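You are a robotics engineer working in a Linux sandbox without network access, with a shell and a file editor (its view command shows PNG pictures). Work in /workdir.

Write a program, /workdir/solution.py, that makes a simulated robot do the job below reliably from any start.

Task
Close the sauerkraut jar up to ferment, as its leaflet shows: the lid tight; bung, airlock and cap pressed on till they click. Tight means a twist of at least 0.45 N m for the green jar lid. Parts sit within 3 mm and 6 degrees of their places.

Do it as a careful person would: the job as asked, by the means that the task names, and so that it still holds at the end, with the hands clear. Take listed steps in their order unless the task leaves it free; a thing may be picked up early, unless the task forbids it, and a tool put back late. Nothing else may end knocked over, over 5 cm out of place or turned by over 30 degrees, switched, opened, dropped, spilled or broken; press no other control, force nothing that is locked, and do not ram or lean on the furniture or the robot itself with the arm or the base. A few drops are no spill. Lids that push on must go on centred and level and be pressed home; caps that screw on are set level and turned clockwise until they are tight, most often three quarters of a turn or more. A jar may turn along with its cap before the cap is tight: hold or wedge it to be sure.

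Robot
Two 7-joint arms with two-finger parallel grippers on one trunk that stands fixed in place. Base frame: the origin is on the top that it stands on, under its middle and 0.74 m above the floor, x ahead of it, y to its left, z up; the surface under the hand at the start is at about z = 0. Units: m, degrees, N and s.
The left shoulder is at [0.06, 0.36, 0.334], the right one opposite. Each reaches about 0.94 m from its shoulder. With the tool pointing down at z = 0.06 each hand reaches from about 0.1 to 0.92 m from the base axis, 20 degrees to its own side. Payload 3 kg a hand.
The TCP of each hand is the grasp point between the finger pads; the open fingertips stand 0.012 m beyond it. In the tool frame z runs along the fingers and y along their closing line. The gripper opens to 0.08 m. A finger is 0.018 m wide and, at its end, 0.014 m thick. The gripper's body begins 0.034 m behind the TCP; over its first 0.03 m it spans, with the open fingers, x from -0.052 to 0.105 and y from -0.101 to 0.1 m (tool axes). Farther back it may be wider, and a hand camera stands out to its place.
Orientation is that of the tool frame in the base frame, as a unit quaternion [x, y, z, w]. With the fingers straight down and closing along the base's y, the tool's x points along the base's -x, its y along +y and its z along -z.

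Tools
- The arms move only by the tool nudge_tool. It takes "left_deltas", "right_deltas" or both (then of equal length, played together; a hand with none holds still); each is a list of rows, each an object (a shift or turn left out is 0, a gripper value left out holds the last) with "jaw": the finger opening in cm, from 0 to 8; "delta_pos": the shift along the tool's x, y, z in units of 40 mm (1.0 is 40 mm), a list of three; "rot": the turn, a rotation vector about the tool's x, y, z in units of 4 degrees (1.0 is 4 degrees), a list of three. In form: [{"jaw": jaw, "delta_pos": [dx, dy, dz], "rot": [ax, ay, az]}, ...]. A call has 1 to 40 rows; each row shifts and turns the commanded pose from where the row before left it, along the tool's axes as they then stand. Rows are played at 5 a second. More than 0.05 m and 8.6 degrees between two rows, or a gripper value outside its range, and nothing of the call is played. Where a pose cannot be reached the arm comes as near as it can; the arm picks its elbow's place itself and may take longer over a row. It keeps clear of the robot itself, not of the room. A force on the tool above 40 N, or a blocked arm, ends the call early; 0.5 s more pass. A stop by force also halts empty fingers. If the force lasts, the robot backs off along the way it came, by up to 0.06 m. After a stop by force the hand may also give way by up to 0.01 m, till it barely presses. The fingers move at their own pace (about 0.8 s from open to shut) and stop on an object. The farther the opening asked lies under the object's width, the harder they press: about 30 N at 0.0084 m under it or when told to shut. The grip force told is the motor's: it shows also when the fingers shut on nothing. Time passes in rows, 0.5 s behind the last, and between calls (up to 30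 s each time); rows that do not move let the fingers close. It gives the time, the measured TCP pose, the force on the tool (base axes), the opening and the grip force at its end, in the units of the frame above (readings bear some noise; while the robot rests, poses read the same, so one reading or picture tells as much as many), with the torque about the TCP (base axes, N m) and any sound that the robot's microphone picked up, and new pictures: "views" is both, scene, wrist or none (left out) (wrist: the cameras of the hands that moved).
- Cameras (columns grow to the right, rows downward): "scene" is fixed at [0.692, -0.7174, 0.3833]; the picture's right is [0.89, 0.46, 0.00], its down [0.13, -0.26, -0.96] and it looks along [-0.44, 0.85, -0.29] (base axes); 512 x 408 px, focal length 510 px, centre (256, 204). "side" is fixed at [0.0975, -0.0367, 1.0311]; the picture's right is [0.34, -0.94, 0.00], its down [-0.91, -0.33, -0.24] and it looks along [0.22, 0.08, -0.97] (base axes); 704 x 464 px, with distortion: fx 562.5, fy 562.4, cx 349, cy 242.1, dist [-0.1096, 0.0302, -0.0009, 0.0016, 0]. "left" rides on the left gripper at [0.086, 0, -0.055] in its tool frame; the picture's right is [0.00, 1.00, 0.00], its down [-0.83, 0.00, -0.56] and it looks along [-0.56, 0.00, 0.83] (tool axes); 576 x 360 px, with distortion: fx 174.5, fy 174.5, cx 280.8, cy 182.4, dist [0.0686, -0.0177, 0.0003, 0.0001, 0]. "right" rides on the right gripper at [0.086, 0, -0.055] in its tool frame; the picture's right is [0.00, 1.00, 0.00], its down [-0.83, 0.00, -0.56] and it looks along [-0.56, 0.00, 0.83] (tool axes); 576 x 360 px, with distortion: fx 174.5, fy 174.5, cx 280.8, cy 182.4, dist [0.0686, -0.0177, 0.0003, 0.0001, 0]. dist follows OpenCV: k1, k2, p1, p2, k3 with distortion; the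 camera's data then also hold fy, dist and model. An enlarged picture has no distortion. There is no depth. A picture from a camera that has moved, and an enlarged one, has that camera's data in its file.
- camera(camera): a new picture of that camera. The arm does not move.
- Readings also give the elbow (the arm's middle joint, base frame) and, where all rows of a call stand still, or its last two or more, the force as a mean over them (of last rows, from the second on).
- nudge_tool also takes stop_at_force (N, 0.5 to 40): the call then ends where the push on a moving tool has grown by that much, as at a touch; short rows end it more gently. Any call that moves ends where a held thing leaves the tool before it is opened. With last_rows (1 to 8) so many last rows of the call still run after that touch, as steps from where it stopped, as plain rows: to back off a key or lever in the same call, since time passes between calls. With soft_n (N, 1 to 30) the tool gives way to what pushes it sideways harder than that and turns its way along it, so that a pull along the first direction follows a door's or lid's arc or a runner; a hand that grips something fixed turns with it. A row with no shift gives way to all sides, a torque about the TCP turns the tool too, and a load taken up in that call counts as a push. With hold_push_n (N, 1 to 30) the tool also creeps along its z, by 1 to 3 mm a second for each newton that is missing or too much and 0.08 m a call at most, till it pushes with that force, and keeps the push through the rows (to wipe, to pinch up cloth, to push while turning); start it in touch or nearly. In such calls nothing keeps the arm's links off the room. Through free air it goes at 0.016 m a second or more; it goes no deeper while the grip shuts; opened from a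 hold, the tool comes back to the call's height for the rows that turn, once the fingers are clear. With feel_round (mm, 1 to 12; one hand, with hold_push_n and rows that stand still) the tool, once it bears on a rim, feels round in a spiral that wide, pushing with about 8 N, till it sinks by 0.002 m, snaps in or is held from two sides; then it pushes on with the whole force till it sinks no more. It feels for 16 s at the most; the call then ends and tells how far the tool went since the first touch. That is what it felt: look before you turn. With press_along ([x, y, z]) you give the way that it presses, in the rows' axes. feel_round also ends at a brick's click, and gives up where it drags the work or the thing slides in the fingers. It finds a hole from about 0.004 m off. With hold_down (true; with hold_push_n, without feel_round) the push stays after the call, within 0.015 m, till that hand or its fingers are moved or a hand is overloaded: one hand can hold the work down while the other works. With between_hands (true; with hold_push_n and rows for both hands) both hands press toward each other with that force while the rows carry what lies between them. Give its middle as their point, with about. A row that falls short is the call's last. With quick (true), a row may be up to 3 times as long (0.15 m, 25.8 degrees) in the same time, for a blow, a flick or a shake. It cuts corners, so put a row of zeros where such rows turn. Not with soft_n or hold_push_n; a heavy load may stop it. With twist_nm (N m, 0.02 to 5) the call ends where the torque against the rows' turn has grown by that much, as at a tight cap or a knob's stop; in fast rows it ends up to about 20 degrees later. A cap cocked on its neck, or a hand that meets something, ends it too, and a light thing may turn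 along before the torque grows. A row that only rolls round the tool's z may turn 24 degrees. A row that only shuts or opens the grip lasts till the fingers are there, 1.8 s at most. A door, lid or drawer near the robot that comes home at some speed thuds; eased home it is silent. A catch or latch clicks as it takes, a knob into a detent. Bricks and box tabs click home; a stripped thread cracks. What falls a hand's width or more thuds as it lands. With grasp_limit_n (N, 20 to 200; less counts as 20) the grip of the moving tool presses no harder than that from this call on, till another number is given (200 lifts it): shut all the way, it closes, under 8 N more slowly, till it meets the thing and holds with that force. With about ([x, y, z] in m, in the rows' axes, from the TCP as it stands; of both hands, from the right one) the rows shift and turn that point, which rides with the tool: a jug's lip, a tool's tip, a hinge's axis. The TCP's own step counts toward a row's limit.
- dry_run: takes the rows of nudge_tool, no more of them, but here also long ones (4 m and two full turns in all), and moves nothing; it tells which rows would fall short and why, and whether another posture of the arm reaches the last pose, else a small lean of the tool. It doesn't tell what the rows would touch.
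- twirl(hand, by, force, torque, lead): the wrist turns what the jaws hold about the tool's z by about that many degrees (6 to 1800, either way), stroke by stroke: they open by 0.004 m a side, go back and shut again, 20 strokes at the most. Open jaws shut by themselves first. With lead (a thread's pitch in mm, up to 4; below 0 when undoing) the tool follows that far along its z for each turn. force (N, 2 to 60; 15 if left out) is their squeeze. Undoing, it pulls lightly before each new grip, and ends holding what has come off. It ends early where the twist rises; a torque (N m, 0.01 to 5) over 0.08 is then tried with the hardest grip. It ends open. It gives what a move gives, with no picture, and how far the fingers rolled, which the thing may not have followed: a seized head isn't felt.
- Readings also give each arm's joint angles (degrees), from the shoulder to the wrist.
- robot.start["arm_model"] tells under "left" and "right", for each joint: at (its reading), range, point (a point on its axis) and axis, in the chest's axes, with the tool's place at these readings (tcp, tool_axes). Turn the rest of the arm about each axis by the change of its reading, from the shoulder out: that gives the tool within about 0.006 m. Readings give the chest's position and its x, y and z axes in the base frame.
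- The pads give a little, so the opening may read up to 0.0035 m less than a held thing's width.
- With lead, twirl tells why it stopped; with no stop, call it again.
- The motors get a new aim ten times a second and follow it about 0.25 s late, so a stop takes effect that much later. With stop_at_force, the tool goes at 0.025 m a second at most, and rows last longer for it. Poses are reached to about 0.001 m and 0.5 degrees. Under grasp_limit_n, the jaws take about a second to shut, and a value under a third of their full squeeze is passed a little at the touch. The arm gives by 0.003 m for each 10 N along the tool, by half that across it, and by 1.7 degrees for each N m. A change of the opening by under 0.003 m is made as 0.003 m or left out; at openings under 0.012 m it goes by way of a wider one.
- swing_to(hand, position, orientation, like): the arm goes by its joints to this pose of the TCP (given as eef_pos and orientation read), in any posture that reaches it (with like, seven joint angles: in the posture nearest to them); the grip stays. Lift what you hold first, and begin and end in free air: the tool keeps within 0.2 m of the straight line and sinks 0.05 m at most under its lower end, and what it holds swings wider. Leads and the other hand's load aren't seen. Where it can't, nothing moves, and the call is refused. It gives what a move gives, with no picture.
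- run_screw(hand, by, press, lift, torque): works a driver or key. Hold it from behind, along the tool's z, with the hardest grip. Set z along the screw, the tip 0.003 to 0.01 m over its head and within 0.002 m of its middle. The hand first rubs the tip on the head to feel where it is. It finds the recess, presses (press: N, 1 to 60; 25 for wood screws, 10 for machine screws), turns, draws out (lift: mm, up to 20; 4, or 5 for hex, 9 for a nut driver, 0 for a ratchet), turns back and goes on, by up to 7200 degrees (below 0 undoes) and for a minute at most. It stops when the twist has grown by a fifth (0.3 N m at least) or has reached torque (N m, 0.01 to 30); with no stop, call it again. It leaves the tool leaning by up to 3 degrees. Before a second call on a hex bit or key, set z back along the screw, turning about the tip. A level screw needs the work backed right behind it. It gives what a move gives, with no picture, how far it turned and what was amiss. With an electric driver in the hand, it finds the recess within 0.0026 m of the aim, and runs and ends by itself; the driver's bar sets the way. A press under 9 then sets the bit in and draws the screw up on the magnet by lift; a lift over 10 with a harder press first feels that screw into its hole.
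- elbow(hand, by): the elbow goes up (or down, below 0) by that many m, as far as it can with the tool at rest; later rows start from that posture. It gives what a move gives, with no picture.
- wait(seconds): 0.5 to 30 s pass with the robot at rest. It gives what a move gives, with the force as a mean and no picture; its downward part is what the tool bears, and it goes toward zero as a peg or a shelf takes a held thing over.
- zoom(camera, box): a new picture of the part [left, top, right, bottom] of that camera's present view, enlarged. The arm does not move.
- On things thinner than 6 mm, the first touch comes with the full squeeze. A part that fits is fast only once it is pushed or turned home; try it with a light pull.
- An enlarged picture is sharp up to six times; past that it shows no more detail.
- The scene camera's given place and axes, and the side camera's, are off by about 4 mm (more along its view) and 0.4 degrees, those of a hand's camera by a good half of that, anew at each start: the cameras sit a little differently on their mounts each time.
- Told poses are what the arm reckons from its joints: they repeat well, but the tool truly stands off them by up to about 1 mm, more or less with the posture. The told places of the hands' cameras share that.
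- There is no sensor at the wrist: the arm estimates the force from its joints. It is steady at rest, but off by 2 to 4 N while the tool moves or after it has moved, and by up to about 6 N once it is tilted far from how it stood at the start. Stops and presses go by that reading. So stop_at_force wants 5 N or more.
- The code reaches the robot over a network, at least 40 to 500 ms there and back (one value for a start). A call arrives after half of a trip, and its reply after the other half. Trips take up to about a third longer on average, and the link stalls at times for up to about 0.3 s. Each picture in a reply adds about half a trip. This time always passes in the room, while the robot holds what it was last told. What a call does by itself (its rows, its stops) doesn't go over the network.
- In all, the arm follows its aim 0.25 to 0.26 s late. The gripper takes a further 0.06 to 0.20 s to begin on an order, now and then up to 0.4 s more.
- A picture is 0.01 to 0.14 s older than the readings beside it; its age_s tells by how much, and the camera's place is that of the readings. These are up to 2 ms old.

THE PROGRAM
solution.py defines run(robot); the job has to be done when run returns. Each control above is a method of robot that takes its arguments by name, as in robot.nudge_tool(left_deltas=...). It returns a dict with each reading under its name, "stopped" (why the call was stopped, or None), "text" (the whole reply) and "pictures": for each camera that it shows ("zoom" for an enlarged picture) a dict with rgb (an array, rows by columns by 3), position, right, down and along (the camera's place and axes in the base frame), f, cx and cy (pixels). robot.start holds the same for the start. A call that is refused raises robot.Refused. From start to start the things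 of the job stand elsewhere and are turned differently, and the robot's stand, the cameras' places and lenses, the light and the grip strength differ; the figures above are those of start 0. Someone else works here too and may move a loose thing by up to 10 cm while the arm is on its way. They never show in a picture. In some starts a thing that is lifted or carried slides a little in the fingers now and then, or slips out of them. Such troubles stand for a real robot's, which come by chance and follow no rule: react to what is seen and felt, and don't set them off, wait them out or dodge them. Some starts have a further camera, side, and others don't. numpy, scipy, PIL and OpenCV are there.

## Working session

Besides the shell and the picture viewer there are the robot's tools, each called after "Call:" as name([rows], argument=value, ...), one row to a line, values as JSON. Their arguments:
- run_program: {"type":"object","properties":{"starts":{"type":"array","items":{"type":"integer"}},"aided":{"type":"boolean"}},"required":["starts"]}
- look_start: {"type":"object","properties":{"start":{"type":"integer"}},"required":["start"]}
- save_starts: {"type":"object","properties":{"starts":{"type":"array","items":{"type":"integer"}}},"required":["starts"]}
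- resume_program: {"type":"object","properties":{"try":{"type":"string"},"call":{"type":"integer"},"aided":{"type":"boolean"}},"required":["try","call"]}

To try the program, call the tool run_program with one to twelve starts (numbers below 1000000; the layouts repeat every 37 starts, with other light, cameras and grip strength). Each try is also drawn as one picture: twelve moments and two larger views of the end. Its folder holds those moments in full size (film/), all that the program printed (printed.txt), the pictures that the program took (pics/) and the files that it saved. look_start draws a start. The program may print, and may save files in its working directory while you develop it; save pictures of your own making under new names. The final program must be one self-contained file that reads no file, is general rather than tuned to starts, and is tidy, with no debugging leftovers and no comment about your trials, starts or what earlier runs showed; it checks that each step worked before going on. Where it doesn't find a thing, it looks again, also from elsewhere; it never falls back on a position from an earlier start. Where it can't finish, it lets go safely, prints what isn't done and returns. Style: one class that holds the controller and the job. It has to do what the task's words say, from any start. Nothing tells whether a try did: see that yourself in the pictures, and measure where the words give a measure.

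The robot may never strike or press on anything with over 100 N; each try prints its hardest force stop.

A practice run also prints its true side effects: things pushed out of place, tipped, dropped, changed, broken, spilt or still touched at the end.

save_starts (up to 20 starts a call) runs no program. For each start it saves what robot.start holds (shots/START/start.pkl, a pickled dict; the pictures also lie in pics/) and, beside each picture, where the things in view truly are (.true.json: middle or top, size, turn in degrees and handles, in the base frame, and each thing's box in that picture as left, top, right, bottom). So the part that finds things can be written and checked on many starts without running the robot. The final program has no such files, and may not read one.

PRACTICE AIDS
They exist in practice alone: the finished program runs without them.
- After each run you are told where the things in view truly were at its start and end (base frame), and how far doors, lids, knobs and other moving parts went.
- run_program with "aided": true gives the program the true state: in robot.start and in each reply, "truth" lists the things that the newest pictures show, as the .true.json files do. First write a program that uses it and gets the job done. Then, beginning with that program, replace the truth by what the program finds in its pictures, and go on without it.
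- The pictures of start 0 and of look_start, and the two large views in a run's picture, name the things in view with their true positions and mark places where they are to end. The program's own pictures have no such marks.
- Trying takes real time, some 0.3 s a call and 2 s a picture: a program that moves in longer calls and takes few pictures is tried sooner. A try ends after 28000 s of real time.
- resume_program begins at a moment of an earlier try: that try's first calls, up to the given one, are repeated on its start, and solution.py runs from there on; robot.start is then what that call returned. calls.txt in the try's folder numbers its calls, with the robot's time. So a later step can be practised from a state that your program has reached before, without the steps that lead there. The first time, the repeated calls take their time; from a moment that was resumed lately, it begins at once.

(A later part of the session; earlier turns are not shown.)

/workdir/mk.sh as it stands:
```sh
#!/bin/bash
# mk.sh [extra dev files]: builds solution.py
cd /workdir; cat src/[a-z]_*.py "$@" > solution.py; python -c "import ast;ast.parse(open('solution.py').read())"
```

```bash
cd /workdir && for d in runs/134_*; do echo "## $d"; grep -E "run down|bear on lid|TWIST [TF]|FINAL|GUARD|TROUBLE|passed its|limit" $d/log.txt | cut -c1-260; done; grep -n -B6 -A6 "40 N\|limit\|above" runs/134_start195/log.txt | cut -c1-260 | head -60
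```

```text
## runs/134_start1
[57 67] !! GUARD [1. 2.]
[69 83] !! GUARD [ 0. -1.]
[189 245] * bear on lid 540 jar 57 rel 174
[213 270] * run down 231 -5/15/3 -15/13/3 -14/15/3 1/15/3 10/16/2 3/13/2 -10/15/3 -4/14/2 2/12/2 jar 57 rel 123
[230 291] * bear on lid 231 jar 57 rel 123
[270 330] * run down 4 10/13/1 jar 57 rel 349
[294 352] * bear on lid 4 jar 57 rel 349
[315 372] * TWIST True 12 12/24/3 15/23/1 9/23/1 7/23/1 9/27/2 19/23/2 26/26/2 24/24/2 39/26/2 45/23/1 62/25/1 75/25/3 z 139.0 jar 57 rel 0
[474 584] FINAL guard [-1 -1 97] t0 weight [ 0 -1 98] t0 seal [  0   0 117] t0 lid [  0   0 123] t0 bung [  0   0 141] t0 body [  0   0 172] t0 bell [  0   0 182] t0 cap [  0   0 207] t0
## runs/134_start137
[182 275] * bear on lid 540 jar -177 rel 310
[209 310] * run down 207 -8/13/0 -1/13/1 -2/15/2 -1/14/0 -3/16/1 2/16/1 -10/16/1 -4/17/1 -6/12/1 -11/16/0 jar -177 rel 282
[227 336] * bear on lid 207 jar -177 rel 282
[271 390] * run down 3  jar -177 rel 126
[294 417] * bear on lid 3 jar -177 rel 126
[315 444] * TWIST True 12 12/24/3 11/22/2 12/26/1 23/26/1 49/23/1 53/26/1 63/26/1 72/25/0 64/26/1 70/26/2 73/24/2 74/24/2 z 139.4 jar 179 rel 136
[500 739] FINAL guard [ 0  0 97] t0 weight [ 0  1 98] t0 seal [  0  -1 117] t0 lid [  0   0 123] t0 bung [  0   0 141] t0 body [  0   0 172] t0 bell [ -1   0 182] t0 cap [  0   0 207] t0
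## runs/134_start138
[178 248] * bear on lid 540 jar 166 rel 269
[205 282] * run down 234 -7/13/1 -14/17/3 -16/14/1 -7/15/3 -13/17/4 -5/15/2 -3/15/1 -5/16/1 -8/13/1 jar 166 rel 215
[222 306] * bear on lid 234 jar 166 rel 215
[264 355] * run down 1 0/11/3 jar 166 rel 87
[287 381] * bear on lid 1 jar 166 rel 87
[304 400] * TWIST True 7 12/25/1 1/25/2 17/24/2 30/24/1 47/23/1 62/24/1 77/27/1 z 139.4 jar 166 rel 96
[476 661] FINAL guard [ 0 -1 97] t0 weight [ 0 -1 98] t0 seal [  1  -1 117] t0 lid [  0   0 123] t0 bung [  0   0 141] t0 body [  0   0 172] t0 bell [ -1   0 182] t0 cap [  0   0 207] t0
## runs/134_start139
[184 239] * bear on lid 540 jar -107 rel 233
[210 267] * run down 231 -4/15/0 -13/15/2 -5/14/2 -10/14/1 -2/14/4 -9/14/1 -19/16/1 -11/13/1 1/14/0 jar -107 rel 182
[228 289] * bear on lid 231 jar -107 rel 181
[272 333] * run down -2 -10/14/2 jar -107 rel 54
[296 356] * bear on lid 0 jar -107 rel 54
[313 374] * TWIST True 8 14/24/2 15/22/0 18/25/0 25/25/0 38/25/1 45/25/0 55/25/0 83/25/0 z 139.5 jar -107 rel 60
[517 694] FINAL guard [-1  0 97] t0 weight [ 0 -1 98] t0 seal [  0  -1 117] t0 lid [  0   0 123] t0 bung [  0   0 141] t0 body [  0   0 172] t0 bell [  1   0 182] t0 cap [  1   0 207] t0
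## runs/134_start140
[181 254] * bear on lid 540 jar -14 rel 239
[206 284] * run down 233 3/14/3 12/14/4 -3/13/1 -4/13/3 7/15/1 26/16/1 8/16/1 3/14/2 8/14/1 jar -14 rel 185
[223 308] * bear on lid 233 jar -14 rel 185
[265 356] * run down 0 -1/12/1 jar -14 rel 58
[289 382] * bear on lid 0 jar -14 rel 58
[305 400] * TWIST True 6 27/24/1 26/23/1 52/24/0 60/26/0 80/24/0 99/26/0 z 139.8 jar -14 rel 65
[501 745] FINAL guard [-1  0 97] t0 weight [-1 -1 98] t0 seal [  0   0 117] t0 lid [  0   0 123] t0 bung [  0   0 141] t0 body [  0   0 172] t0 bell [ -1   0 182] t0 cap [  0   0 207] t0
## runs/134_start141
[72 108] !! GUARD [-2.  0.]
[116 181] !! GUARD [0. 0.]
[195 294] * bear on lid 540 jar -77 rel 69
[221 327] * run down 234 -25/14/3 -15/14/3 -14/14/2 -22/13/1 -20/14/2 -31/16/2 1/13/0 -20/12/0 -30/13/1 jar -77 rel 16
[238 352] * bear on lid 234 jar -77 rel 15
[280 402] * run down 0 -11/14/1 jar -78 rel 247
[303 429] * bear on lid 0 jar -78 rel 248
[320 450] * TWIST True 8 -15/23/1 -15/23/0 11/23/0 18/26/1 26/23/0 47/26/1 53/26/2 44/23/1 z 139.4 jar -79 rel 255
[510 786] FINAL guard [ 0  0 97] t0 weight [ 0  0 98] t0 seal [  0  -1 117] t0 lid [  0   0 123] t0 bung [  0   0 141] t0 body [  0   0 172] t0 bell [  0  -1 182] t0 cap [  0   0 207] t0
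## runs/134_start142
[172 286] * bear on lid 540 jar -82 rel 312
[200 326] * run down 215 -10/15/5 -11/17/6 -17/16/5 -15/12/2 -1/15/4 -9/13/6 -16/13/0 -9/15/3 -15/16/3 -12/13/3 jar -82 rel 277
[217 354] * bear on lid 215 jar -82 rel 277
[262 416] * run down -1  jar -82 rel 133
[285 446] * bear on lid 0 jar -82 rel 133
[301 469] * TWIST True 6 -3/25/3 17/25/2 36/25/3 47/25/1 55/25/0 69/24/0 z 139.8 jar -83 rel 137
[325 514] * TROUBLE Trouble('the fingers did not close on the bung') 
[437 717] * TROUBLE Trouble('the bell has slipped out of the fingers') 
[522 867] FINAL guard [ 0 -1 97] t0 weight [ 0  0 98] t0 seal [  0  -1 117] t0 lid [  0   0 123] t0 bung [  0   0 142] t0 body [  0   0 172] t0 bell [ -1   0 182] t0 cap [  0   0 207] t0
## runs/134_start195
[169 262] * bear on lid 540 jar 122 rel 270
[198 300] * run down 211 1/15/3 -11/16/3 -13/15/2 -6/16/3 -8/13/3 -8/15/4 -17/16/2 -16/12/2 -13/16/2 -27/17/2 jar 122 rel 238
[216 327] * bear on lid 211 jar 122 rel 238
[261 384] * run down 1  jar 122 rel 88
[284 411] * bear on lid 1 jar 122 rel 88
[300 431] * TWIST True 7 7/24/3 5/26/3 28/23/2 38/25/0 49/25/0 62/24/0 75/24/0 z 139.2 jar 121 rel 95
[325 475]    nudge_tool right {'grasp_limit_n': 20} stopped in row 1 (right hand): the force on the tool passed its limit  [] F [-0.1 -1.4  1.3] T [0.01, 0.11, 0.0] at [ 348.1 -221.7   34.4]
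[467 704] FINAL guard [ 0  0 97] t0 weight [ 1  0 98] t0 seal [  1   0 117] t0 lid [  0   0 123] t0 bung [  0   0 141] t0 body [  0   0 172] t0 bell [  1   0 182] t0 cap [  0   0 207] t0
98-[311 443] * off seat lid True [ 0.1 -1.2  0.1]
99-[311 443] now guard [ 0  0 97] t0 weight [ 1  0 98] t0 lid [  0   0 123] t0
100-[311 443] === add bung
101-[318 458] v52 inspect bung OK sup 0.86 fill 0.73 at [ 348.3 -221.6   21.8] tilt 0.3 err [ 0.3 -0.6 -0.2] 0 0.9s
102-[318 458] take bung right tcp [-0. -0. 24.] tilt 0 open 0.0378 [  28.4   -6.4   -3.1  170.7   -0.9   15.4 -110. ]
103-[321 465] v53 take bung OK sup 0.87 fill 0.73 at [ 347.8 -221.6   22. ] tilt 0.1 err [-0.2 -0.6 -0. ] 0 0.1s
104:[325 475]    nudge_tool right {'grasp_limit_n': 20} stopped in row 1 (right hand): the force on the tool passed its limit  [] F [-0.1 -1.4  1.3] T [0.01, 0.11, 0.0] at [ 348.1 -221.7   34.4]
105-[326 476]   shut 0.0179 17.4
106-[327 478] held 0.0179 17.4
107-[331 482] v54 check_load bung OK sup 0.81 fill 0.73 at [ 302.6 -110.2  184. ] tilt 1.5 err [-0.4 -1.2  0. ] 2 0.3s
108-[331 482]   in hand moved [-0.2  0.4  0.7] [ 1.6  0.3 -0. ]
109-[332 482] v55 check_host lid OK sup 0.88 fill 0.74 at [ 303.  -109.7  123.4] tilt 0.1 err [-0.  -0.7  0.4] 0 0.1s
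110-[335 490]    nudge_tool right {'stop_at_force': 6} stopped in row 7 (right hand): the force on the tool changed by as muc [] F [ 1.6 -0.9 -1.9] T [0.04, -0.08, -0.03] at [ 303.9 -108.9  162. ]
```

```bash
cd /workdir && ./mk.sh && cp solution.py solution_clean5.py && diff solution_clean4.py solution_clean5.py; grep -n "open(\|pickle\|truth\|print(" solution.py
```

```text
341a342
> SEAL_DRAG = 220  # How many degrees before that end the lid may begin to drag on the seal.
1527,1529c1528,1532
<         """Turns the lid down its thread as far as the wrist goes, giving way between rolls."""
<         self.bear_on_lid(hand, push)
<         for _ in range(10):
---
>         """Turns the lid down its thread as far as the wrist goes, giving way between rolls.
> 
>         Where it may drag on the seal, small steps under the full push keep the jar still."""
>         self.bear_on_lid(hand, push if self.thread_left < SEAL_DRAG else 0.6 * push)
>         for _ in range(50):
1533,1534c1536,1542
<             self.thread_left -= self.roll(hand, stroke, PITCH)
<             if self.reading['stopped'] or self.lean_on(hand, push):
---
>             if self.thread_left < SEAL_DRAG:
>                 self.thread_left -= 6
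>                 stopped = self.lean_on(hand, push, 6)
>             else:
>                 self.thread_left -= self.roll(hand, stroke, PITCH)
>                 stopped = self.reading['stopped'] or self.lean_on(hand, 0.6 * push)
>             if stopped:
1562c1570
<                 self.run_down(hand, 0.6 * push)
---
>                 self.run_down(hand, push)
1641:            print(f'Not done: {", ".join(to_do)}; {mishap}.')
1644:            print('The hands could not be taken away.')
```

Call:
run_program(starts=[196,197,198,199,200,201,202,203,204,205,206,207])

```text
start 196: the program ran to its end; ended at 809 s after 510 calls; force stops 0; side effects: none; picture: runs/135_start196/film.png
truly, at the start (base frame, m): sauerkraut jar middle [0.339, -0.033, 0.059], turned 88.0 degrees; cabbage guard middle [0.314, 0.269, 0.027], turned 113.0 degrees; stoneware weight middle [0.182, 0.184, 0.021], turned -32.0 degrees; jar seal middle [0.43, 0.302, 0.013], turned -8.0 degrees; airlock bell middle [0.345, -0.23, 0.027], turned 98.0 degrees; green jar lid middle [0.389, 0.136, 0.028], turned -84.0 degrees; rubber bung middle [0.212, -0.22, 0.022], turned 178.0 degrees; airlock body middle [0.25, -0.074, 0.018], turned -62.0 degrees; airlock cap middle [0.25, -0.284, 0.016], turned -97.0 degrees; fermenting jar leaflet middle [0.59, -0.058, 0.133], turned -89.0 degrees; airlock board middle [0.274, -0.249, 0.017], turned -94.0 degrees; jar parts board middle [0.322, 0.189, 0.005], turned -84.0 degrees
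truly, at the end (base frame, m): sauerkraut jar middle [0.338, -0.035, 0.059], turned 87.0 degrees; cabbage guard middle [0.339, -0.035, 0.097], turned 112.0 degrees; stoneware weight middle [0.338, -0.034, 0.098], turned 12.0 degrees; jar seal middle [0.339, -0.035, 0.117], turned -45.0 degrees; airlock bell middle [0.337, -0.034, 0.182], turned 127.0 degrees; green jar lid middle [0.338, -0.035, 0.123], turned 68.0 degrees; rubber bung middle [0.338, -0.035, 0.141], turned 130.0 degrees; airlock body middle [0.338, -0.035, 0.172], turned 31.0 degrees; airlock cap middle [0.338, -0.035, 0.207], turned -134.0 degrees

start 197: the program ran to its end; ended at 566 s after 454 calls; force stops 0; side effects: none; picture: runs/135_start197/film.png
truly, at the start (base frame, m): sauerkraut jar middle [0.339, 0.093, 0.059], turned -172.0 degrees; cabbage guard middle [0.258, 0.445, 0.027], turned -177.0 degrees; stoneware weight middle [0.223, 0.28, 0.02], turned 54.0 degrees; jar seal middle [0.467, 0.471, 0.012], turned -43.0 degrees; airlock bell middle [0.421, -0.194, 0.018], turned 72.0 degrees; green jar lid middle [0.417, 0.321, 0.028], turned -180.0 degrees; rubber bung middle [0.33, -0.011, 0.022], turned 26.0 degrees; airlock body middle [0.399, -0.091, 0.027], turned -77.0 degrees; airlock cap middle [0.271, -0.02, 0.012], turned -178.0 degrees; fermenting jar leaflet middle [0.627, 0.033, 0.133], turned -92.0 degrees; jar parts board middle [0.366, 0.325, 0.005], turned -91.0 degrees; airlock board middle [0.355, -0.09, 0.017], turned -90.0 degrees
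truly, at the end (base frame, m): sauerkraut jar middle [0.34, 0.093, 0.059], turned -173.0 degrees; cabbage guard middle [0.34, 0.093, 0.097], turned 119.0 degrees; stoneware weight middle [0.34, 0.093, 0.098], turned 72.0 degrees; jar seal middle [0.339, 0.092, 0.117], turned -168.0 degrees; airlock bell middle [0.339, 0.092, 0.182], turned 113.0 degrees; green jar lid middle [0.34, 0.093, 0.123], turned -65.0 degrees; rubber bung middle [0.34, 0.093, 0.141], turned 64.0 degrees; airlock body middle [0.34, 0.093, 0.172], turned -51.0 degrees; airlock cap middle [0.34, 0.093, 0.207], turned 125.0 degrees

start 198: the program ran to its end; ended at 683 s after 472 calls; force stops 0; side effects: none; picture: runs/135_start198/film.png
truly, at the start (base frame, m): sauerkraut jar middle [0.324, 0.007, 0.059], turned -73.0 degrees; cabbage guard middle [0.254, 0.306, 0.027], turned 98.0 degrees; stoneware weight middle [0.245, 0.188, 0.024], turned -90.0 degrees; jar seal middle [0.419, 0.308, 0.015], turned -158.0 degrees; airlock bell middle [0.396, -0.284, 0.018], turned -19.0 degrees; green jar lid middle [0.351, 0.164, 0.028], turned 170.0 degrees; rubber bung middle [0.262, -0.125, 0.011], turned 47.0 degrees; airlock body middle [0.485, -0.084, 0.018], turned -127.0 degrees; airlock cap middle [0.291, -0.184, 0.016], turned -137.0 degrees; fermenting jar leaflet middle [0.613, 0.012, 0.133], turned -86.0 degrees; jar parts board middle [0.335, 0.233, 0.005], turned -93.0 degrees; airlock board middle [0.355, -0.19, 0.017], turned -90.0 degrees
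truly, at the end (base frame, m): sauerkraut jar middle [0.325, 0.006, 0.059], turned -74.0 degrees; cabbage guard middle [0.326, 0.006, 0.097], turned 101.0 degrees; stoneware weight middle [0.326, 0.006, 0.098], turned 88.0 degrees; jar seal middle [0.326, 0.006, 0.117], turned 154.0 degrees; airlock bell middle [0.325, 0.007, 0.182], turned -17.0 degrees; green jar lid middle [0.325, 0.006, 0.123], turned -46.0 degrees; rubber bung middle [0.325, 0.006, 0.141], turned 4.0 degrees; airlock body middle [0.325, 0.006, 0.172], turned 123.0 degrees; airlock cap middle [0.325, 0.006, 0.207], turned 30.0 degrees

start 199: the program ran to its end; ended at 678 s after 458 calls; force stops 0; side effects: none; picture: runs/135_start199/film.png
truly, at the start (base frame, m): sauerkraut jar middle [0.332, 0.091, 0.059], turned 108.0 degrees; cabbage guard middle [0.232, 0.474, 0.024], turned 176.0 degrees; stoneware weight middle [0.263, 0.308, 0.024], turned 93.0 degrees; jar seal middle [0.456, 0.42, 0.012], turned -29.0 degrees; airlock bell middle [0.227, 0.004, 0.018], turned -52.0 degrees; green jar lid middle [0.373, 0.262, 0.028], turned -93.0 degrees; rubber bung middle [0.268, -0.063, 0.022], turned 6.0 degrees; airlock body middle [0.42, -0.281, 0.018], turned 101.0 degrees; airlock cap middle [0.345, -0.055, 0.016], turned 70.0 degrees; fermenting jar leaflet middle [0.58, 0.117, 0.133], turned -88.0 degrees; airlock board middle [0.305, -0.09, 0.017], turned -90.0 degrees; jar parts board middle [0.316, 0.325, 0.005], turned -93.0 degrees
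truly, at the end (base frame, m): sauerkraut jar middle [0.332, 0.091, 0.059], turned 106.0 degrees; cabbage guard middle [0.332, 0.09, 0.097], turned -104.0 degrees; stoneware weight middle [0.333, 0.09, 0.098], turned 36.0 degrees; jar seal middle [0.332, 0.09, 0.117], turned -49.0 degrees; airlock bell middle [0.332, 0.091, 0.182], turned -7.0 degrees; green jar lid middle [0.332, 0.091, 0.123], turned 81.0 degrees; rubber bung middle [0.332, 0.091, 0.141], turned 45.0 degrees; airlock body middle [0.332, 0.091, 0.172], turned 162.0 degrees; airlock cap middle [0.332, 0.091, 0.207], turned 85.0 degrees

start 200: the program ran to its end; ended at 713 s after 458 calls; force stops 0; side effects: none; picture: runs/135_start200/film.png
truly, at the start (base frame, m): sauerkraut jar middle [0.347, 0.014, 0.059], turned 92.0 degrees; cabbage guard middle [0.255, 0.278, 0.027], turned 151.0 degrees; stoneware weight middle [0.305, 0.163, 0.024], turned -90.0 degrees; jar seal middle [0.46, 0.302, 0.015], turned 85.0 degrees; airlock bell middle [0.306, -0.098, 0.018], turned -109.0 degrees; green jar lid middle [0.43, 0.165, 0.028], turned -90.0 degrees; rubber bung middle [0.375, -0.195, 0.022], turned 24.0 degrees; airlock body middle [0.427, -0.078, 0.018], turned -151.0 degrees; airlock cap middle [0.291, -0.218, 0.016], turned -12.0 degrees; fermenting jar leaflet middle [0.625, 0.052, 0.133], turned -90.0 degrees; airlock board middle [0.363, -0.213, 0.017], turned -77.0 degrees; jar parts board middle [0.37, 0.225, 0.005], turned -90.0 degrees
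truly, at the end (base frame, m): sauerkraut jar middle [0.347, 0.014, 0.059], turned 91.0 degrees; cabbage guard middle [0.348, 0.013, 0.097], turned -177.0 degrees; stoneware weight middle [0.348, 0.013, 0.098], turned -105.0 degrees; jar seal middle [0.347, 0.014, 0.117], turned 39.0 degrees; airlock bell middle [0.347, 0.014, 0.182], turned -106.0 degrees; green jar lid middle [0.347, 0.014, 0.123], turned 57.0 degrees; rubber bung middle [0.347, 0.014, 0.141], turned 49.0 degrees; airlock body middle [0.347, 0.014, 0.172], turned 161.0 degrees; airlock cap middle [0.347, 0.014, 0.207], turned 108.0 degrees

start 201: the program ran to its end; ended at 597 s after 467 calls; force stops 0; side effects: none; picture: runs/135_start201/film.png
truly, at the start (base frame, m): sauerkraut jar middle [0.321, 0.018, 0.059], turned 174.0 degrees; cabbage guard middle [0.214, 0.278, 0.027], turned -13.0 degrees; stoneware weight middle [0.22, 0.167, 0.024], turned -132.0 degrees; jar seal middle [0.422, 0.354, 0.013], turned 77.0 degrees; airlock bell middle [0.397, -0.157, 0.018], turned -135.0 degrees; green jar lid middle [0.379, 0.193, 0.028], turned 49.0 degrees; rubber bung middle [0.321, -0.185, 0.022], turned 60.0 degrees; airlock body middle [0.357, -0.373, 0.018], turned 94.0 degrees; airlock cap middle [0.297, -0.116, 0.014], turned -32.0 degrees; fermenting jar leaflet middle [0.583, 0.021, 0.133], turned -91.0 degrees; jar parts board middle [0.326, 0.233, 0.005], turned -84.0 degrees; airlock board middle [0.294, -0.202, 0.017], turned -83.0 degrees
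truly, at the end (base frame, m): sauerkraut jar middle [0.321, 0.018, 0.059], turned 173.0 degrees; cabbage guard middle [0.321, 0.018, 0.097], turned 18.0 degrees; stoneware weight middle [0.321, 0.018, 0.098], turned 48.0 degrees; jar seal middle [0.321, 0.017, 0.117], turned -3.0 degrees; airlock bell middle [0.322, 0.017, 0.182], turned -149.0 degrees; green jar lid middle [0.321, 0.018, 0.123], turned -161.0 degrees; rubber bung middle [0.321, 0.018, 0.142], turned 78.0 degrees; airlock body middle [0.321, 0.018, 0.172], turned -79.0 degrees; airlock cap middle [0.322, 0.017, 0.207], turned -32.0 degrees

start 202: the program ran to its end; ended at 574 s after 452 calls; force stops 0; side effects: none; picture: runs/135_start202/film.png
truly, at the start (base frame, m): sauerkraut jar middle [0.326, 0.082, 0.059], turned 95.0 degrees; cabbage guard middle [0.236, 0.407, 0.025], turned 42.0 degrees; stoneware weight middle [0.278, 0.29, 0.024], turned -28.0 degrees; jar seal middle [0.424, 0.458, 0.015], turned 117.0 degrees; airlock bell middle [0.286, -0.019, 0.027], turned -48.0 degrees; green jar lid middle [0.426, 0.289, 0.028], turned -93.0 degrees; rubber bung middle [0.262, -0.083, 0.013], turned -98.0 degrees; airlock body middle [0.354, -0.055, 0.027], turned 40.0 degrees; airlock cap middle [0.323, -0.161, 0.016], turned 12.0 degrees; fermenting jar leaflet middle [0.628, 0.211, 0.133], turned -90.0 degrees; airlock board middle [0.355, -0.09, 0.017], turned -90.0 degrees; jar parts board middle [0.369, 0.352, 0.005], turned -93.0 degrees
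truly, at the end (base frame, m): sauerkraut jar middle [0.325, 0.081, 0.059], turned 92.0 degrees; cabbage guard middle [0.325, 0.082, 0.097], turned -48.0 degrees; stoneware weight middle [0.325, 0.082, 0.098], turned 2.0 degrees; jar seal middle [0.325, 0.081, 0.117], turned 35.0 degrees; airlock bell middle [0.325, 0.082, 0.182], turned -35.0 degrees; green jar lid middle [0.325, 0.081, 0.123], turned 52.0 degrees; rubber bung middle [0.325, 0.081, 0.142], turned -97.0 degrees; airlock body middle [0.325, 0.082, 0.172], turned -47.0 degrees; airlock cap middle [0.325, 0.082, 0.207], turned 54.0 degrees

start 203: the program ran to its end; ended at 686 s after 474 calls; force stops 0; side effects: none; picture: runs/135_start203/film.png
truly, at the start (base frame, m): sauerkraut jar middle [0.239, 0.053, 0.059], turned 84.0 degrees; cabbage guard middle [0.192, 0.386, 0.027], turned 38.0 degrees; stoneware weight middle [0.214, 0.223, 0.024], turned 132.0 degrees; jar seal middle [0.308, 0.41, 0.015], turned -62.0 degrees; airlock bell middle [0.265, -0.079, 0.027], turned -41.0 degrees; green jar lid middle [0.36, 0.257, 0.028], turned -74.0 degrees; rubber bung middle [0.227, -0.134, 0.022], turned 173.0 degrees; airlock body middle [0.36, -0.133, 0.027], turned 45.0 degrees; airlock cap middle [0.257, -0.183, 0.016], turned -80.0 degrees; fermenting jar leaflet middle [0.572, 0.03, 0.133], turned -93.0 degrees; jar parts board middle [0.285, 0.298, 0.005], turned -74.0 degrees
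truly, at the end (base frame, m): sauerkraut jar middle [0.24, 0.052, 0.059], turned 82.0 degrees; cabbage guard middle [0.239, 0.052, 0.097], turned 43.0 degrees; stoneware weight middle [0.24, 0.052, 0.098], turned 159.0 degrees; jar seal middle [0.239, 0.052, 0.117], turned -40.0 degrees; airlock bell middle [0.239, 0.052, 0.182], turned -22.0 degrees; green jar lid middle [0.24, 0.052, 0.123], turned 89.0 degrees; rubber bung middle [0.24, 0.052, 0.141], turned -49.0 degrees; airlock body middle [0.24, 0.052, 0.172], turned -27.0 degrees; airlock cap middle [0.24, 0.052, 0.207], turned 69.0 degrees

start 204: the program ran to its end; ended at 823 s after 527 calls; force stops 0; side effects: none; picture: runs/135_start204/film.png
truly, at the start (base frame, m): sauerkraut jar middle [0.262, 0.002, 0.059], turned -32.0 degrees; cabbage guard middle [0.2, 0.288, 0.027], turned 78.0 degrees; stoneware weight middle [0.185, 0.164, 0.024], turned 115.0 degrees; jar seal middle [0.361, 0.335, 0.015], turned -65.0 degrees; airlock bell middle [0.275, -0.084, 0.01], turned -5.0 degrees; green jar lid middle [0.359, 0.169, 0.028], turned -91.0 degrees; rubber bung middle [0.383, -0.145, 0.022], turned 61.0 degrees; airlock body middle [0.377, -0.339, 0.018], turned -161.0 degrees; airlock cap middle [0.256, -0.197, 0.016], turned -55.0 degrees; fermenting jar leaflet middle [0.558, 0.045, 0.133], turned -87.0 degrees; jar parts board middle [0.299, 0.229, 0.005], turned -91.0 degrees; airlock board middle [0.305, -0.188, 0.017], turned -91.0 degrees
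truly, at the end (base frame, m): sauerkraut jar middle [0.262, 0.002, 0.059], turned -32.0 degrees; cabbage guard middle [0.262, 0.003, 0.097], turned 112.0 degrees; stoneware weight middle [0.262, 0.003, 0.098], turned 95.0 degrees; jar seal middle [0.262, 0.003, 0.117], turned -143.0 degrees; airlock bell middle [0.262, 0.001, 0.182], turned 63.0 degrees; green jar lid middle [0.262, 0.002, 0.123], turned 76.0 degrees; rubber bung middle [0.262, 0.002, 0.141], turned 104.0 degrees; airlock body middle [0.262, 0.002, 0.172], turned 87.0 degrees; airlock cap middle [0.262, 0.002, 0.207], turned 79.0 degrees

start 205: the program ran to its end; ended at 649 s after 517 calls; force stops 0; side effects: none; picture: runs/135_start205/film.png
truly, at the start (base frame, m): sauerkraut jar middle [0.352, 0.057, 0.059], turned -119.0 degrees; cabbage guard middle [0.296, 0.432, 0.024], turned -88.0 degrees; stoneware weight middle [0.319, 0.229, 0.024], turned -118.0 degrees; jar seal middle [0.475, 0.365, 0.015], turned 92.0 degrees; airlock bell middle [0.257, -0.098, 0.01], turned -90.0 degrees; green jar lid middle [0.43, 0.236, 0.028], turned -87.0 degrees; rubber bung middle [0.432, -0.187, 0.022], turned 149.0 degrees; airlock body middle [0.364, -0.234, 0.024], turned -164.0 degrees; airlock cap middle [0.44, -0.065, 0.012], turned 98.0 degrees; fermenting jar leaflet middle [0.641, 0.028, 0.133], turned -90.0 degrees; airlock board middle [0.355, -0.14, 0.017], turned -90.0 degrees
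truly, at the end (base frame, m): sauerkraut jar middle [0.35, 0.057, 0.059], turned -124.0 degrees; cabbage guard middle [0.35, 0.057, 0.097], turned -61.0 degrees; stoneware weight middle [0.351, 0.057, 0.098], turned 55.0 degrees; jar seal middle [0.35, 0.057, 0.117], turned 44.0 degrees; airlock bell middle [0.35, 0.058, 0.182], turned -112.0 degrees; green jar lid middle [0.35, 0.057, 0.123], turned 63.0 degrees; rubber bung middle [0.35, 0.057, 0.141], turned -149.0 degrees; airlock body middle [0.35, 0.057, 0.172], turned 8.0 degrees; airlock cap middle [0.35, 0.057, 0.207], turned 143.0 degrees

start 206: the program ran to its end; ended at 667 s after 497 calls; force stops 0; side effects: none; picture: runs/135_start206/film.png
truly, at the start (base frame, m): sauerkraut jar middle [0.324, -0.002, 0.059], turned 117.0 degrees; cabbage guard middle [0.265, 0.324, 0.027], turned -99.0 degrees; stoneware weight middle [0.248, 0.176, 0.022], turned 137.0 degrees; jar seal middle [0.429, 0.336, 0.015], turned 130.0 degrees; airlock bell middle [0.37, -0.176, 0.027], turned -58.0 degrees; green jar lid middle [0.443, 0.173, 0.028], turned -87.0 degrees; rubber bung middle [0.448, -0.064, 0.013], turned -69.0 degrees; airlock body middle [0.368, -0.293, 0.018], turned -100.0 degrees; airlock cap middle [0.281, -0.119, 0.013], turned -150.0 degrees; fermenting jar leaflet middle [0.629, 0.022, 0.133], turned -92.0 degrees; jar parts board middle [0.38, 0.229, 0.005], turned -87.0 degrees; airlock board middle [0.364, -0.183, 0.017], turned -94.0 degrees
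truly, at the end (base frame, m): sauerkraut jar middle [0.323, -0.003, 0.059], turned 116.0 degrees; cabbage guard middle [0.323, -0.002, 0.097], turned -87.0 degrees; stoneware weight middle [0.323, -0.003, 0.098], turned 76.0 degrees; jar seal middle [0.323, -0.003, 0.117], turned 110.0 degrees; airlock bell middle [0.323, -0.002, 0.182], turned -24.0 degrees; green jar lid middle [0.323, -0.003, 0.123], turned 71.0 degrees; rubber bung middle [0.323, -0.003, 0.141], turned -37.0 degrees; airlock body middle [0.323, -0.003, 0.172], turned -95.0 degrees; airlock cap middle [0.323, -0.003, 0.207], turned -79.0 degrees

start 207: the program ran to its end; ended at 598 s after 484 calls; force stops 0; side effects: none; picture: runs/135_start207/film.png
truly, at the start (base frame, m): sauerkraut jar middle [0.396, -0.013, 0.059], turned -119.0 degrees; cabbage guard middle [0.238, 0.363, 0.025], turned -164.0 degrees; stoneware weight middle [0.262, 0.208, 0.024], turned 29.0 degrees; jar seal middle [0.466, 0.338, 0.013], turned -35.0 degrees; airlock bell middle [0.324, -0.284, 0.01], turned -4.0 degrees; green jar lid middle [0.4, 0.158, 0.028], turned -99.0 degrees; rubber bung middle [0.352, -0.124, 0.022], turned 177.0 degrees; airlock body middle [0.432, -0.21, 0.026], turned -141.0 degrees; airlock cap middle [0.301, -0.202, 0.016], turned 121.0 degrees; fermenting jar leaflet middle [0.609, 0.023, 0.133], turned -90.0 degrees; jar parts board middle [0.35, 0.226, 0.005], turned -99.0 degrees; airlock board middle [0.354, -0.185, 0.017], turned -89.0 degrees
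truly, at the end (base frame, m): sauerkraut jar middle [0.395, -0.014, 0.059], turned -122.0 degrees; cabbage guard middle [0.395, -0.013, 0.097], turned 88.0 degrees; stoneware weight middle [0.395, -0.013, 0.098], turned 94.0 degrees; jar seal middle [0.395, -0.015, 0.117], turned -80.0 degrees; airlock bell middle [0.395, -0.013, 0.182], turned 178.0 degrees; green jar lid middle [0.395, -0.014, 0.123], turned 64.0 degrees; rubber bung middle [0.395, -0.014, 0.142], turned 154.0 degrees; airlock body middle [0.395, -0.014, 0.172], turned -87.0 degrees; airlock cap middle [0.396, -0.014, 0.207], turned -125.0 degrees
```

```bash
cd /workdir; wc -c runs/135_*/printed.txt; ls runs/135_start204; for d in runs/135_*; do echo "$d clicks: $(grep -ci 'click\|snap' $d/calls.txt) thud: $(grep -ci thud $d/calls.txt)"; done; head -5 runs/135_start204/calls.txt | cut -c1-200
```

```text
0 runs/135_start196/printed.txt
0 runs/135_start197/printed.txt
0 runs/135_start198/printed.txt
0 runs/135_start199/printed.txt
0 runs/135_start200/printed.txt
0 runs/135_start201/printed.txt
0 runs/135_start202/printed.txt
0 runs/135_start203/printed.txt
0 runs/135_start204/printed.txt
0 runs/135_start205/printed.txt
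0 runs/135_start206/printed.txt
0 runs/135_start207/printed.txt
0 total
calls.txt
film
film.png
pics
printed.txt
solution.py
runs/135_start196 clicks: 0 thud: 0
runs/135_start197 clicks: 0 thud: 0
runs/135_start198 clicks: 0 thud: 0
runs/135_start199 clicks: 0 thud: 0
runs/135_start200 clicks: 0 thud: 0
runs/135_start201 clicks: 0 thud: 0
runs/135_start202 clicks: 0 thud: 0
runs/135_start203 clicks: 0 thud: 0
runs/135_start204 clicks: 0 thud: 0
runs/135_start205 clicks: 0 thud: 0
runs/135_start206 clicks: 0 thud: 0
runs/135_start207 clicks: 0 thud: 0
1 2.8 s swing_to
2 5.0 s swing_to
3 6.8 s swing_to
4 8.1 s wait
5 8.4 s zoom
```

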